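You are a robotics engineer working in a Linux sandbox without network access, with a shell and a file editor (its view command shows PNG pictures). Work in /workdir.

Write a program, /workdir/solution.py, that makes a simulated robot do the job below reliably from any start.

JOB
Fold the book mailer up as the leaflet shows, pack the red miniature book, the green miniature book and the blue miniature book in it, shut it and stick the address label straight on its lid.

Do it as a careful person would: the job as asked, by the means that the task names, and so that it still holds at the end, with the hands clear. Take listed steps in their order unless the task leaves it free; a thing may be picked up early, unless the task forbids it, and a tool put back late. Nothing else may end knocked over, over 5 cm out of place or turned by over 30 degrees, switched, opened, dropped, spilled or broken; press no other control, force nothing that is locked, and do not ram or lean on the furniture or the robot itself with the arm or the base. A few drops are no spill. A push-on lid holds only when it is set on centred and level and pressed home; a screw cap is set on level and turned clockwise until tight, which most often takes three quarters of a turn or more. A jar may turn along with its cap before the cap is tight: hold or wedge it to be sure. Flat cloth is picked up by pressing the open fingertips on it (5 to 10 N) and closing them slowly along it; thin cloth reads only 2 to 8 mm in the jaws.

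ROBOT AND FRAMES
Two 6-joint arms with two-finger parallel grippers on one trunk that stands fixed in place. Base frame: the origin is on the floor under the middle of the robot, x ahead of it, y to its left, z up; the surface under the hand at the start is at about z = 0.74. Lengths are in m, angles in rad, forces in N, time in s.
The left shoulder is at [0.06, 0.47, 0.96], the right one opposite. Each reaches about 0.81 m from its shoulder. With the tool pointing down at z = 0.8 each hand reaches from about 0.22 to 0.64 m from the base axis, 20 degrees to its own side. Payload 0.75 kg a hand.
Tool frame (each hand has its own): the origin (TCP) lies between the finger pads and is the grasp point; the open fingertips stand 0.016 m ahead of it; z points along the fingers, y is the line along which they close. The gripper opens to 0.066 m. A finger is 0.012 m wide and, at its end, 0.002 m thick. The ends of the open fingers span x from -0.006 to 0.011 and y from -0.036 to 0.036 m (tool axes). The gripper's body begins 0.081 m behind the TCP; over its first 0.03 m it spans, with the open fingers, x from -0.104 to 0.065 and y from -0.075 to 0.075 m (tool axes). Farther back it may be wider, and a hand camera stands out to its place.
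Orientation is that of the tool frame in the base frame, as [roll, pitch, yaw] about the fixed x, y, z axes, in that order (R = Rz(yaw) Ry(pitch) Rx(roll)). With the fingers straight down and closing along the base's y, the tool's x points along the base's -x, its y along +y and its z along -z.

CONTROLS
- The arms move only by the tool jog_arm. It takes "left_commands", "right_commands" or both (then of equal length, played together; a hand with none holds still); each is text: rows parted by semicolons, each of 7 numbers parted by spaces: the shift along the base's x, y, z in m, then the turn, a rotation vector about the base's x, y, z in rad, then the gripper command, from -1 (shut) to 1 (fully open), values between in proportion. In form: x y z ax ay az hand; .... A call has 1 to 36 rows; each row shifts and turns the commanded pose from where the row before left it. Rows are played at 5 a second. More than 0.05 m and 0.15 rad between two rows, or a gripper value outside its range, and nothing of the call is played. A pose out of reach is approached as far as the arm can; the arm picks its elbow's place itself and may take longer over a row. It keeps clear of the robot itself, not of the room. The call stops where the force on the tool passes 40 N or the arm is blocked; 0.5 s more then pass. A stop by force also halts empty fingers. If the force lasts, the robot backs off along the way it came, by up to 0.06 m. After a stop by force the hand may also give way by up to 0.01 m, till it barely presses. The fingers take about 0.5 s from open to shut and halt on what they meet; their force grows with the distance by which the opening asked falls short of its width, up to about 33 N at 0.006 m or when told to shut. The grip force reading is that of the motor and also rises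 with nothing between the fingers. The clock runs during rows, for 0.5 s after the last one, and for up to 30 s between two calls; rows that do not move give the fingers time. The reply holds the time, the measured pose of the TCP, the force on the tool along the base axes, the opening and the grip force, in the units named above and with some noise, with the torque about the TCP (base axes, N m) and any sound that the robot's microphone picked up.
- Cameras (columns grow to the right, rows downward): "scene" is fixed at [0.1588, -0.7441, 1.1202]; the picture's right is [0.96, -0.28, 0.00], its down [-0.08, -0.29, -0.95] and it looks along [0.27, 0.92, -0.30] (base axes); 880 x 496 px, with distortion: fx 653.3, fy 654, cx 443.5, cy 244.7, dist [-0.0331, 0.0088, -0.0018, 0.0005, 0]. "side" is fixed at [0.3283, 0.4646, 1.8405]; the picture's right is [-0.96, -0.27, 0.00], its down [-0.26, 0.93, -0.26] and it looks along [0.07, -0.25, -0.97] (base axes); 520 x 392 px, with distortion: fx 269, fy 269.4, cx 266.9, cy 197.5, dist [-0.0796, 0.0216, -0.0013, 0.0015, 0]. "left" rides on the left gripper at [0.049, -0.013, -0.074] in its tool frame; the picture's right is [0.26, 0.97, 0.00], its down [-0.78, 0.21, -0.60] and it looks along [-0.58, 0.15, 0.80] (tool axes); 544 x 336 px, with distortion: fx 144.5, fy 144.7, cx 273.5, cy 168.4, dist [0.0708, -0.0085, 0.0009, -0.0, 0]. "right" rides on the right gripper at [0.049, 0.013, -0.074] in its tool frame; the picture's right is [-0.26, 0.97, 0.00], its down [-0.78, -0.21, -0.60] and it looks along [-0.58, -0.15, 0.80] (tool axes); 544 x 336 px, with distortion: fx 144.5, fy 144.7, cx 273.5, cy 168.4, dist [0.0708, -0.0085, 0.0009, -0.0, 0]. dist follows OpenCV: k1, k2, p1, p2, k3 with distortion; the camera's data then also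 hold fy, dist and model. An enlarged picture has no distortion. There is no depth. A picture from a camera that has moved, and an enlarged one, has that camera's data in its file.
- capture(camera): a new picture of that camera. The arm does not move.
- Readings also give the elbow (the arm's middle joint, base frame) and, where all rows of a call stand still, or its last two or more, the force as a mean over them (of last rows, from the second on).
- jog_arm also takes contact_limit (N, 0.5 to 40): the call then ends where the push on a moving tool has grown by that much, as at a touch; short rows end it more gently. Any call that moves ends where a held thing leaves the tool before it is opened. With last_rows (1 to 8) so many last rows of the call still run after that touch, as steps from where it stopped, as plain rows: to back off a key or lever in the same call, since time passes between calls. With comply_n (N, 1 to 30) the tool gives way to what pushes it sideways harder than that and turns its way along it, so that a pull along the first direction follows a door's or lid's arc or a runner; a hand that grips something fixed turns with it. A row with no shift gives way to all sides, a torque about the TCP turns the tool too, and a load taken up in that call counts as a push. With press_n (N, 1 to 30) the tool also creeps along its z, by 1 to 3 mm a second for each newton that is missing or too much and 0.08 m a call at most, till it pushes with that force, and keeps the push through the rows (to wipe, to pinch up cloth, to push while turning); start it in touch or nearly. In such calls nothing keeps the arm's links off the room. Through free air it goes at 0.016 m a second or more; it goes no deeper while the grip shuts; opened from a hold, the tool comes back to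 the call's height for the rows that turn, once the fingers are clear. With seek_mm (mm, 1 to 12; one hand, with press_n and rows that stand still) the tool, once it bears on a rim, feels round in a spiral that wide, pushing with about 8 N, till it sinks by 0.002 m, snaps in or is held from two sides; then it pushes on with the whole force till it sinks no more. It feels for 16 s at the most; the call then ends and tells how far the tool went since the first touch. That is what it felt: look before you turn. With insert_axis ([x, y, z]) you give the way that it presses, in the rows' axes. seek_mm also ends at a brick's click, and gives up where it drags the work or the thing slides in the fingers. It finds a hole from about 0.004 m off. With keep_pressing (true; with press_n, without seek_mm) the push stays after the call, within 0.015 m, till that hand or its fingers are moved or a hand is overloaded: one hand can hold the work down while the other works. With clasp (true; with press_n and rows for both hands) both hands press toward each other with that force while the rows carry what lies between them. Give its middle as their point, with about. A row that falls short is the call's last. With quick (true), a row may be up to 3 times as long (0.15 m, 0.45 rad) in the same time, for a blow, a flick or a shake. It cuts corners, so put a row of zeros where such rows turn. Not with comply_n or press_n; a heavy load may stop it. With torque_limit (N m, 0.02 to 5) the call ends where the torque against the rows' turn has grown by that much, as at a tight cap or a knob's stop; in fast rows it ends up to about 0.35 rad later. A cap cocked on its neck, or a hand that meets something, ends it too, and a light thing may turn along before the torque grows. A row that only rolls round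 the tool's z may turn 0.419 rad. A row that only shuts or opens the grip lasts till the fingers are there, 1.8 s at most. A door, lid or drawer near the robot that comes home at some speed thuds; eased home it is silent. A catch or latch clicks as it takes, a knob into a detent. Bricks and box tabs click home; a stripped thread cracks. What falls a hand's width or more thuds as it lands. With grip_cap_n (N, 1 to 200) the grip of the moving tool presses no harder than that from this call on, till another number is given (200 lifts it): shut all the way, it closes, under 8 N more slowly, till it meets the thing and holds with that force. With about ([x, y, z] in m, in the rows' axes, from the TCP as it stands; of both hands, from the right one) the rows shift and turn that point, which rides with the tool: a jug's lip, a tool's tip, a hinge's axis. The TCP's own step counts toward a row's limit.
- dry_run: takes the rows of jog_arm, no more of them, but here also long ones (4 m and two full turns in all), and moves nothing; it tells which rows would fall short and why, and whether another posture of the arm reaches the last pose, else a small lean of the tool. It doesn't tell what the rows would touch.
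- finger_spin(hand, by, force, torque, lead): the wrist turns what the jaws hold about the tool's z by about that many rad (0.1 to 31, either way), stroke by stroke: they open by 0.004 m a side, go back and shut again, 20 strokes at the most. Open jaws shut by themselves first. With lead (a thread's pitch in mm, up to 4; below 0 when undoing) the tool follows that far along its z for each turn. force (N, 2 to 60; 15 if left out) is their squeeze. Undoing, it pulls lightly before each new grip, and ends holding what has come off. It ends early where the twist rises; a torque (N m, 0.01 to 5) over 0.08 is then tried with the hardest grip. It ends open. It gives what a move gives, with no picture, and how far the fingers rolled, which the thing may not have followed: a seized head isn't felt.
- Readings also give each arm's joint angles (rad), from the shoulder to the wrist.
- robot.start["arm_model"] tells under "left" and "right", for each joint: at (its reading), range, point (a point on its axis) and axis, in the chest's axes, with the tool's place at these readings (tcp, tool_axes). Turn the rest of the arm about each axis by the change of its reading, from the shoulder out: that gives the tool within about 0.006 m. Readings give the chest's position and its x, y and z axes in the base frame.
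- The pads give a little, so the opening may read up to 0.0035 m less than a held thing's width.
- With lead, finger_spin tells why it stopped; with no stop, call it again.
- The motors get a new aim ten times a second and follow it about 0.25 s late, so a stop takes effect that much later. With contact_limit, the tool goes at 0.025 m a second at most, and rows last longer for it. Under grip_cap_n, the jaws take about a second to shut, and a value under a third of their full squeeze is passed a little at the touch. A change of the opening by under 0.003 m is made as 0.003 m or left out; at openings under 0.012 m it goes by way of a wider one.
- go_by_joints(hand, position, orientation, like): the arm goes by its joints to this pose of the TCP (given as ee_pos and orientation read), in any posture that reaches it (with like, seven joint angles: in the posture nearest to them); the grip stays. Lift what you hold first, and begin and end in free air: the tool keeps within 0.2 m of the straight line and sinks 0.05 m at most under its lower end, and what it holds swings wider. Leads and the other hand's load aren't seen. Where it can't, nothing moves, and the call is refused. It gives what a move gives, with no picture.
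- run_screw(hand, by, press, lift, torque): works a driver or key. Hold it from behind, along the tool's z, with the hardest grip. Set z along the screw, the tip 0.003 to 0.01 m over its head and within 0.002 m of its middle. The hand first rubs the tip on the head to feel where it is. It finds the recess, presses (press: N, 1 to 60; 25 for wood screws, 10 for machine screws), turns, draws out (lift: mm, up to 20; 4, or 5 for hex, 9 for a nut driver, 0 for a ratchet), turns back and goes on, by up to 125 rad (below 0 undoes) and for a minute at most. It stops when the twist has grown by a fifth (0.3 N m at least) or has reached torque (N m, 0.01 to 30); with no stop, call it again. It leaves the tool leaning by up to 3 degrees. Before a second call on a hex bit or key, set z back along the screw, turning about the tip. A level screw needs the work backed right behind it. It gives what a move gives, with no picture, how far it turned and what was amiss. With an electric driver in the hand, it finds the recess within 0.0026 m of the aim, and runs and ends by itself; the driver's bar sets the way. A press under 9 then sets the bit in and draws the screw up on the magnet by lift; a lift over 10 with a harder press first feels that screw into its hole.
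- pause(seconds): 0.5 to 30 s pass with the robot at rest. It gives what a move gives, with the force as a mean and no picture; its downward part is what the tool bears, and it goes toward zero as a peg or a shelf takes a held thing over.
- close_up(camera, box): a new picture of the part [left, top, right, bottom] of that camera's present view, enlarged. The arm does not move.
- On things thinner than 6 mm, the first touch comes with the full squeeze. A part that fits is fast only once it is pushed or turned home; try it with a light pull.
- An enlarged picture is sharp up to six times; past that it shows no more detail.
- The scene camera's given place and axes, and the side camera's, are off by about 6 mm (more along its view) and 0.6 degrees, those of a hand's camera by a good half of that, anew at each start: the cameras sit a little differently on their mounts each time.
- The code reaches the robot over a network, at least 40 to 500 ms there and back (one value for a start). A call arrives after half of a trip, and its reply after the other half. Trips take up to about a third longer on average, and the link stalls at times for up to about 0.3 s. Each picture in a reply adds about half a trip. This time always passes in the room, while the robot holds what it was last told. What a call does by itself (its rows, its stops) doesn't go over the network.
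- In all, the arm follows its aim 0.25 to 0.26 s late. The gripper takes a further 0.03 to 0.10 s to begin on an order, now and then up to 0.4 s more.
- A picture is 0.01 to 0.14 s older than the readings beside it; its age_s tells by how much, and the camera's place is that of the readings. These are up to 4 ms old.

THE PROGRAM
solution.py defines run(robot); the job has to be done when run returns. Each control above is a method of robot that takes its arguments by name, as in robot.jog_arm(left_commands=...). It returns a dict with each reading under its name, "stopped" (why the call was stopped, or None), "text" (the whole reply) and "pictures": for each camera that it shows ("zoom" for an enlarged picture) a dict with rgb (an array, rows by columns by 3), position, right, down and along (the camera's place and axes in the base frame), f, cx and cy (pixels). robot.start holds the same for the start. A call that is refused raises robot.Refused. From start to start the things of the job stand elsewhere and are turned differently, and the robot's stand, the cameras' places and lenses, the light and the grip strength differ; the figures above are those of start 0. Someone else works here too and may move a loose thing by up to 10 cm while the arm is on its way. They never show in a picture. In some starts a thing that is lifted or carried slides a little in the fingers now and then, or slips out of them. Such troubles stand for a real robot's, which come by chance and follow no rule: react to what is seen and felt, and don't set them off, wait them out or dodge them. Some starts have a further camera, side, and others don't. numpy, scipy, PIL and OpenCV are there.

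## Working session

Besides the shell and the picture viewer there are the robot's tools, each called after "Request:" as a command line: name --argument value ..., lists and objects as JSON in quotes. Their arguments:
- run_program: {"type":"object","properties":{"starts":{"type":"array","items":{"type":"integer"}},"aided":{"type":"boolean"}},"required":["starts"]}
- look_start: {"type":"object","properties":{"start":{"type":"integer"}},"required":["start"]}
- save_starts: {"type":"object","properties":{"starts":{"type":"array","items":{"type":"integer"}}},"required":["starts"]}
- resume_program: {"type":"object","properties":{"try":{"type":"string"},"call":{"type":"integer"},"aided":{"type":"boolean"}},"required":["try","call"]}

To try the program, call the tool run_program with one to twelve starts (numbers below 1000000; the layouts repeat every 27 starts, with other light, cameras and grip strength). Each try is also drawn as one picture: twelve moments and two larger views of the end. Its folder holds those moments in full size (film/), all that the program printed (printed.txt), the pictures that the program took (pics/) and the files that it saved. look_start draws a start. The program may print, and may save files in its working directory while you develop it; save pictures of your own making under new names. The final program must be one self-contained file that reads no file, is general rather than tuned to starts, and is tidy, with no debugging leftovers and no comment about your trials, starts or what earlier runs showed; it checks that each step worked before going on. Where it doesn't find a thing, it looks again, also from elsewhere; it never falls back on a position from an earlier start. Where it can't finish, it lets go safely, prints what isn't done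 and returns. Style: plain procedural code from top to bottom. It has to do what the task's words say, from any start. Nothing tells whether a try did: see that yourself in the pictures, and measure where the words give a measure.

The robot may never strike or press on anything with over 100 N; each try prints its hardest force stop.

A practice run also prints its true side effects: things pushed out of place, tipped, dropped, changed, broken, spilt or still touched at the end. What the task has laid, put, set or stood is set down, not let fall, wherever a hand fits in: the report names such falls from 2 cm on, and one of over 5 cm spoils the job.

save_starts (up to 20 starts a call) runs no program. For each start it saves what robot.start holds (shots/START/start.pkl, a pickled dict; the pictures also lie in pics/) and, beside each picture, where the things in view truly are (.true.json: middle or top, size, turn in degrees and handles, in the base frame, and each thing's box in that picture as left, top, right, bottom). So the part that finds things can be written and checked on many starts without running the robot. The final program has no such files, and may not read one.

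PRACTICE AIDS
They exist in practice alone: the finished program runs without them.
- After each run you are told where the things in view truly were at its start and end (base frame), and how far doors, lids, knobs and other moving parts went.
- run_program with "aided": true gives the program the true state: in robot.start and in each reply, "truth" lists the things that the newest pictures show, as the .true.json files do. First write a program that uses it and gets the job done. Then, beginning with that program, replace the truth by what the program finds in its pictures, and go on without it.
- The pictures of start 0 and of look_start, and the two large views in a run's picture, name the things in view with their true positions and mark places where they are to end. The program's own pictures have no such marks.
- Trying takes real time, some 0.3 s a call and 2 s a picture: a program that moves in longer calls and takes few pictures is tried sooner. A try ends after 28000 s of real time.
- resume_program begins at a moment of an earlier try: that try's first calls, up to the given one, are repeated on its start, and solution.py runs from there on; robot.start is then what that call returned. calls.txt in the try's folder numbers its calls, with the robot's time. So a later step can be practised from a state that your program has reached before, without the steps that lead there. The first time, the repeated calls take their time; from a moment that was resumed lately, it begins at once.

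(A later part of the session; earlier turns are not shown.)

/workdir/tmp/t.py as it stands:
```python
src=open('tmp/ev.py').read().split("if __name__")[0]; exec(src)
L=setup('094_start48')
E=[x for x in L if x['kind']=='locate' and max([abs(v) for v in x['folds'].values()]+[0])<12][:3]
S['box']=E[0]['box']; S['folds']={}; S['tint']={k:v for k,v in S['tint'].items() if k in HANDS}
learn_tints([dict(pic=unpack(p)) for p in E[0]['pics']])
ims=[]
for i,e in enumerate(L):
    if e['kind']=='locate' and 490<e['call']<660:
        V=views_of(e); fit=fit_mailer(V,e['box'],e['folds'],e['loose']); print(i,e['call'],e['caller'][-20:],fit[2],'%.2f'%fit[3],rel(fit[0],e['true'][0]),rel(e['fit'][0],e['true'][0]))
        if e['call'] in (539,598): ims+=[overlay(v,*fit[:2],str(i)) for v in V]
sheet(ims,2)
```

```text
truly, at the start (base frame, m): book mailer middle [0.298, 0.06, 0.741], turned -105.0 degrees; miniature book middle [0.476, 0.523, 0.76], turned -170.0 degrees; book mailer inside top [0.302, 0.058, 0.743], turned -105.0 degrees; miniature book middle [0.5, 0.418, 0.76], turned -167.0 degrees; miniature book middle [0.525, 0.313, 0.76], turned -164.0 degrees; address label middle [0.266, -0.337, 0.815], turned -81.0 degrees; book mailer right outer wall middle [0.262, -0.071, 0.741], turned to -0.0 degrees (shut 90.0, open 0.0); book mailer right back ear middle [0.344, -0.08, 0.741], turned to 0.0 degrees (shut 90.0, open 0.0); book mailer back wall middle [0.378, 0.037, 0.741], turned to -0.0 degrees (shut 90.0, open 0.0); book mailer right wall top middle [0.253, -0.104, 0.741], turned to -0.0 degrees (shut 90.0, open 0.0); book mailer right front ear middle [0.187, -0.037, 0.741], turned to -0.0 degrees (shut 90.0, open 0.0); book mailer front wall middle [0.218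, 0.082, 0.741], turned to 0.0 degrees (shut 90.0, open 0.0); book mailer right inner wall middle [0.244, -0.137, 0.741], turned to -0.0 degrees (shut 90.0, open 0.0); book mailer right lid wing middle [0.426, -0.095, 0.741], turned to 0.0 degrees (shut 90.0, open 0.0); book mailer lid middle [0.456, 0.016, 0.741], turned to -0.0 degrees (shut 90.0, open 0.0); book mailer left outer wall middle [0.334, 0.19, 0.741], turned to -0.0 degrees (shut 90.0, open 0.0)
truly, at the end (base frame, m): book mailer middle [0.41, 0.058, 0.741], turned -88.0 degrees; miniature book middle [0.413, -0.002, 0.751], turned 93.0 degrees; book mailer inside top [0.414, 0.058, 0.743], turned -88.0 degrees; miniature book middle [0.414, 0.111, 0.751], turned 96.0 degrees; miniature book middle [0.413, 0.054, 0.751], turned 93.0 degrees; address label middle [0.407, 0.052, 0.804], turned -88.0 degrees; book mailer left wall top middle [0.408, 0.158, 0.804], turned to 94.5 degrees (shut 90.0, open 0.0); book mailer right wall top middle [0.413, -0.042, 0.804], turned to 94.0 degrees (shut 90.0, open 0.0); book mailer left outer wall middle [0.408, 0.161, 0.773], turned to 89.6 degrees (shut 90.0, open 0.0); book mailer left lid wing middle [0.409, 0.15, 0.779], turned to 89.0 degrees (shut 90.0, open 0.0); book mailer left front ear middle [0.378, 0.157, 0.772], turned to 89.5 degrees (shut 90.0, open 0.0); book mailer left inner wall middle [0.408, 0.154, 0.773], turned to 84.8 degrees (shut 90.0, open 0.0); book mailer right outer wall middle [0.413, -0.046, 0.773], turned to 89.6 degrees (shut 90.0, open 0.0); book mailer right lid wing middle [0.415, -0.034, 0.779], turned to 89.2 degrees (shut 90.0, open 0.0); book mailer left back ear middle [0.436, 0.159, 0.771], turned to 89.5 degrees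 (shut 90.0, open 0.0); book mailer right front ear middle [0.384, -0.043, 0.772], turned to 89.5 degrees (shut 90.0, open 0.0)
truly, parts that move: book mailer right outer wall turns from 90 (shut) to 0 (open) degrees: -0 at the start, -0.1 to 90.5 on the way, 89.6 at the end; book mailer right back ear turns from 90 (shut) to 0 (open) degrees: 0 at the start, -51.1 to 172 on the way, 89.5 at the end; book mailer back wall turns from 90 (shut) to 0 (open) degrees: -0 at the start, -0 to 147.8 on the way, 91.2 at the end; book mailer right wall top turns from 90 (shut) to 0 (open) degrees: -0 at the start, -0.4 to 98.8 on the way, 94 at the end; book mailer right front ear turns from 90 (shut) to 0 (open) degrees: -0 at the start, -76.3 to 172 on the way, 89.5 at the end; book mailer front wall turns from 90 (shut) to 0 (open) degrees: 0 at the start, 0 to 160.6 on the way, 89.2 at the end; book mailer right inner wall turns from 90 (shut) to 0 (open) degrees: -0 at the start, -0.3 to 110.2 on the way, 85.3 at the end; book mailer right lid wing turns from 90 (shut) to 0 (open) degrees: 0 at the start, -38 to 172 on the way, 89.2 at the end
DONE

start 159: the program ran to its end; ended at 1093 s after 618 calls; force stops 0; side effects: none; picture: runs/118_start159/film.png
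truly, at the start (base frame, m): book mailer middle [0.313, 0.04, 0.741], turned -83.0 degrees; miniature book middle [0.442, 0.308, 0.76], turned -1.0 degrees; book mailer inside top [0.317, 0.04, 0.743], turned -83.0 degrees; miniature book middle [0.439, 0.416, 0.76], turned 2.0 degrees; miniature book middle [0.436, 0.524, 0.76], turned 5.0 degrees; address label middle [0.351, -0.313, 0.815], turned -109.0 degrees; book board middle [0.439, 0.416, 0.746], turned 2.0 degrees; book mailer front wall middle [0.231, 0.03, 0.741], turned to 0.0 degrees (shut 90.0, open 0.0); book mailer right front ear middle [0.247, -0.092, 0.741], turned to -0.0 degrees (shut 90.0, open 0.0); book mailer right outer wall middle [0.33, -0.094, 0.741], turned to -0.0 degrees (shut 90.0, open 0.0); book mailer right wall top middle [0.334, -0.129, 0.741], turned to -0.0 degrees (shut 90.0, open 0.0); book mailer back wall middle [0.395, 0.05, 0.741], turned to -0.0 degrees (shut 90.0, open 0.0); book mailer right back ear middle [0.409, -0.071, 0.741], turned to 0.0 degrees (shut 90.0, open 0.0); book mailer right inner wall middle [0.338, -0.162, 0.741], turned to -0.0 degrees (shut 90.0, open 0.0); book mailer left inner wall middle [0.287, 0.242, 0.741], turned to -0.0 degrees (shut 90.0, open 0.0); book mailer left front ear middle [0.217, 0.151, 0.741], turned to -0.0 degrees (shut 90.0, open 0.0)
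truly, at the end (base frame, m): book mailer middle [0.361, 0.101, 0.741], turned -91.0 degrees; miniature book middle [0.361, 0.042, 0.751], turned 88.0 degrees; book mailer inside top [0.365, 0.101, 0.743], turned -91.0 degrees; miniature book middle [0.363, 0.159, 0.751], turned -89.0 degrees; miniature book middle [0.361, 0.1, 0.751], turned -91.0 degrees; address label middle [0.358, 0.094, 0.804], turned -91.0 degrees; book mailer right wall top middle [0.359, 0.001, 0.804], turned to 93.1 degrees (shut 90.0, open 0.0); book mailer left wall top middle [0.362, 0.201, 0.805], turned to 86.0 degrees (shut 90.0, open 0.0); book mailer right outer wall middle [0.359, -0.002, 0.773], turned to 89.6 degrees (shut 90.0, open 0.0); book mailer right lid wing middle [0.361, 0.009, 0.779], turned to 89.1 degrees (shut 90.0, open 0.0); book mailer right front ear middle [0.33, 0.002, 0.772], turned to 89.6 degrees (shut 90.0, open 0.0); book mailer right inner wall middle [0.359, 0.005, 0.773], turned to 86.3 degrees (shut 90.0, open 0.0); book mailer left outer wall middle [0.362, 0.205, 0.773], turned to 89.6 degrees (shut 90.0, open 0.0); book mailer left lid wing middle [0.364, 0.193, 0.779], turned to 89.1 degrees (shut 90.0, open 0.0); book mailer left front ear middle [0.333, 0.202, 0.772], turned to 89.5 degrees (shut 90.0, open 0.0); book mailer left inner wall middle [0.362, 0.197, 0.774], turned to 93.4 degrees (shut 90.0, open 0.0)
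truly, parts that move: book mailer front wall turns from 90 (shut) to 0 (open) degrees: 0 at the start, 0 to 160.7 on the way, 89.2 at the end; book mailer right front ear turns from 90 (shut) to 0 (open) degrees: -0 at the start, -76.5 to 172 on the way, 89.6 at the end; book mailer right outer wall turns from 90 (shut) to 0 (open) degrees: -0 at the start, -0 to 90.5 on the way, 89.6 at the end; book mailer right wall top turns from 90 (shut) to 0 (open) degrees: -0 at the start, -0 to 98.9 on the way, 93.1 at the end; book mailer back wall turns from 90 (shut) to 0 (open) degrees: -0 at the start, -0 to 91.6 on the way, 91.2 at the end; book mailer right back ear turns from 90 (shut) to 0 (open) degrees: 0 at the start, -58.2 to 172 on the way, 89.9 at the end; book mailer right inner wall turns from 90 (shut) to 0 (open) degrees: -0 at the start, -0 to 111.4 on the way, 86.3 at the end; book mailer left inner wall turns from 90 (shut) to 0 (open) degrees: -0 at the start, -0 to 111.1 on the way, 93.4 at the end
DONE

start 160: the program ran to its end; ended at 1172 s after 639 calls; force stops 0; side effects: none; picture: runs/118_start160/film.png
truly, at the start (base frame, m): book mailer middle [0.283, 0.057, 0.741], turned -111.0 degrees; miniature book middle [0.376, 0.473, 0.76], turned -98.0 degrees; book mailer inside top [0.287, 0.055, 0.743], turned -111.0 degrees; miniature book middle [0.484, 0.463, 0.76], turned -95.0 degrees; miniature book middle [0.591, 0.453, 0.76], turned -92.0 degrees; address label middle [0.312, -0.28, 0.815], turned -116.0 degrees; book mailer back wall middle [0.36, 0.027, 0.741], turned to -0.0 degrees (shut 90.0, open 0.0); book mailer front wall middle [0.206, 0.087, 0.741], turned to 0.0 degrees (shut 90.0,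 open 0.0); book mailer right outer wall middle [0.234, -0.069, 0.741], turned to -0.0 degrees (shut 90.0, open 0.0); book mailer right back ear middle [0.314, -0.087, 0.741], turned to 0.0 degrees (shut 90.0, open 0.0); book mailer right front ear middle [0.162, -0.028, 0.741], turned to -0.0 degrees (shut 90.0, open 0.0); book mailer right wall top middle [0.221, -0.101, 0.741], turned to -0.0 degrees (shut 90.0, open 0.0); book mailer lid middle [0.436, -0.003, 0.741], turned to -0.0 degrees (shut 90.0, open 0.0); book mailer left outer wall middle [0.332, 0.183, 0.741], turned to -0.0 degrees (shut 90.0, open 0.0); book mailer left back ear middle [0.403, 0.141, 0.741], turned to 0.0 degrees (shut 90.0, open 0.0); book mailer right lid wing middle [0.394, -0.11, 0.741], turned to 0.0 degrees (shut 90.0, open 0.0)
truly, at the end (base frame, m): book mailer middle [0.379, 0.079, 0.741], turned -90.0 degrees; miniature book middle [0.379, 0.02, 0.751], turned 91.0 degrees; book mailer inside top [0.383, 0.079, 0.743], turned -90.0 degrees; miniature book middle [0.376, 0.135, 0.751], turned 89.0 degrees; miniature book middle [0.379, 0.08, 0.751], turned 90.0 degrees; address label middle [0.373, 0.071, 0.804], turned -90.0 degrees; book mailer left wall top middle [0.378, 0.179, 0.805], turned to 89.0 degrees (shut 90.0, open 0.0); book mailer right wall top middle [0.379, -0.022, 0.804], turned to 92.7 degrees (shut 90.0, open 0.0); book mailer left outer wall middle [0.378, 0.182, 0.773], turned to 89.6 degrees (shut 90.0, open 0.0); book mailer left front ear middle [0.349, 0.179, 0.772], turned to 89.5 degrees (shut 90.0, open 0.0); book mailer left lid wing middle [0.379, 0.17, 0.779], turned to 91.4 degrees (shut 90.0, open 0.0); book mailer right outer wall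 middle [0.379, -0.025, 0.773], turned to 89.6 degrees (shut 90.0, open 0.0); book mailer right front ear middle [0.35, -0.022, 0.772], turned to 89.4 degrees (shut 90.0, open 0.0); book mailer left inner wall middle [0.378, 0.175, 0.774], turned to 90.4 degrees (shut 90.0, open 0.0); book mailer right lid wing middle [0.381, -0.014, 0.779], turned to 89.1 degrees (shut 90.0, open 0.0); book mailer right inner wall middle [0.379, -0.018, 0.774], turned to 86.7 degrees (shut 90.0, open 0.0)
truly, parts that move: book mailer back wall turns from 90 (shut) to 0 (open) degrees: -0 at the start, -0 to 121.4 on the way, 91.2 at the end; book mailer front wall turns from 90 (shut) to 0 (open) degrees: 0 at the start, 0 to 159.7 on the way, 89.2 at the end; book mailer right outer wall turns from 90 (shut) to 0 (open) degrees: -0 at the start, -0 to 90.5 on the way, 89.6 at the end; book mailer right back ear turns from 90 (shut) to 0 (open) degrees: 0 at the start, -52.2 to 172 on the way, 89.5 at the end; book mailer right front ear turns from 90 (shut) to 0 (open) degrees: -0 at the start, -73.1 to 172 on the way, 89.4 at the end; book mailer right wall top turns from 90 (shut) to 0 (open) degrees: -0 at the start, -0.4 to 98.7 on the way, 92.7 at the end; book mailer lid turns from 90 (shut) to 0 (open) degrees: -0 at the start, -9.2 to 91.5 on the way, 91.5 at the end; book mailer left outer wall turns from 90 (shut) to 0 (open) degrees: -0 at the start, -0 to 90.7 on the way, 89.6 at the end
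DONE

start 161: the program ran to its end; ended at 1148 s after 624 calls; force stops 0; side effects: none; picture: runs/118_start161/film.png
truly, at the start (base frame, m): book mailer middle [0.292, 0.034, 0.741], turned -121.0 degrees; miniature book middle [0.391, 0.351, 0.76], turned -32.0 degrees; book mailer inside top [0.296, 0.032, 0.743], turned -121.0 degrees; miniature book middle [0.442, 0.446, 0.76], turned -29.0 degrees; miniature book middle [0.494, 0.541, 0.76], turned -26.0 degrees; address label middle [0.349, -0.331, 0.815], turned -111.0 degrees; book board middle [0.442, 0.446, 0.746], turned -29.0 degrees; book mailer left inner wall middle [0.397, 0.21, 0.741], turned to -0.0 degrees (shut 90.0, open 0.0); book mailer left wall top middle [0.379, 0.18, 0.741], turned to -0.0 degrees (shut 90.0, open 0.0); book mailer left front ear middle [0.285, 0.182, 0.741], turned to -0.0 degrees (shut 90.0, open 0.0); book mailer left outer wall middle [0.361, 0.15, 0.741], turned to -0.0 degrees (shut 90.0, open 0.0); book mailer back wall middle [0.364, -0.008, 0.741], turned to -0.0 degrees (shut 90.0, open 0.0); book mailer right outer wall middle [0.223, -0.081, 0.741], turned to -0.0 degrees (shut 90.0, open 0.0); book mailer right back ear middle [0.3, -0.113, 0.741], turned to 0.0 degrees (shut 90.0, open 0.0); book mailer front wall middle [0.221, 0.077, 0.741], turned to 0.0 degrees (shut 90.0, open 0.0); book mailer right wall top middle [0.205, -0.111, 0.741], turned to -0.0 degrees (shut 90.0, open 0.0)
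truly, at the end (base frame, m): book mailer middle [0.403, 0.074, 0.741], turned -91.0 degrees; miniature book middle [0.404, 0.014, 0.751], turned 88.0 degrees; book mailer inside top [0.407, 0.074, 0.743], turned -91.0 degrees; miniature book middle [0.406, 0.131, 0.751], turned 87.0 degrees; miniature book middle [0.405, 0.072, 0.751], turned -91.0 degrees; address label middle [0.397, 0.068, 0.804], turned -91.0 degrees; book mailer right wall top middle [0.401, -0.027, 0.804], turned to 94.6 degrees (shut 90.0, open 0.0); book mailer left wall top middle [0.405, 0.174, 0.805], turned to 89.2 degrees (shut 90.0, open 0.0); book mailer right outer wall middle [0.401, -0.03, 0.773], turned to 89.6 degrees (shut 90.0, open 0.0); book mailer right lid wing middle [0.403, -0.019, 0.779], turned to 89.0 degrees (shut 90.0, open 0.0); book mailer right inner wall middle [0.401, -0.023, 0.773], turned to 84.7 degrees (shut 90.0, open 0.0); book mailer left outer wall middle [0.405, 0.177, 0.773], turned to 89.6 degrees (shut 90.0, open 0.0); book mailer left lid wing middle [0.406, 0.166, 0.779], turned to 89.1 degrees (shut 90.0, open 0.0); book mailer left front ear middle [0.376, 0.174, 0.772], turned to 89.5 degrees (shut 90.0, open 0.0); book mailer left inner wall middle [0.405, 0.17, 0.774], turned to 90.1 degrees (shut 90.0, open 0.0); book mailer right back ear middle [0.429, -0.027, 0.771], turned to 89.5 degrees (shut 90.0, open 0.0)
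truly, parts that move: book mailer left inner wall turns from 90 (shut) to 0 (open) degrees: -0 at the start, -0 to 112.2 on the way, 90.1 at the end; book mailer left wall top turns from 90 (shut) to 0 (open) degrees: -0 at the start, -0.4 to 98.1 on the way, 89.2 at the end; book mailer left front ear turns from 90 (shut) to 0 (open) degrees: -0 at the start, -76.3 to 172 on the way, 89.5 at the end; book mailer left outer wall turns from 90 (shut) to 0 (open) degrees: -0 at the start, -0 to 90.5 on the way, 89.6 at the end; book mailer back wall turns from 90 (shut) to 0 (open) degrees: -0 at the start, -0 to 91.4 on the way, 91.2 at the end; book mailer right outer wall turns from 90 (shut) to 0 (open) degrees: -0 at the start, -0 to 90.4 on the way, 89.6 at the end; book mailer right back ear turns from 90 (shut) to 0 (open) degrees: 0 at the start, -59.9 to 172 on the way, 89.5 at the end; book mailer front wall turns from 90 (shut) to 0 (open) degrees: 0 at the start, 0 to 160.6 on the way, 89.2 at the end
DONE
```

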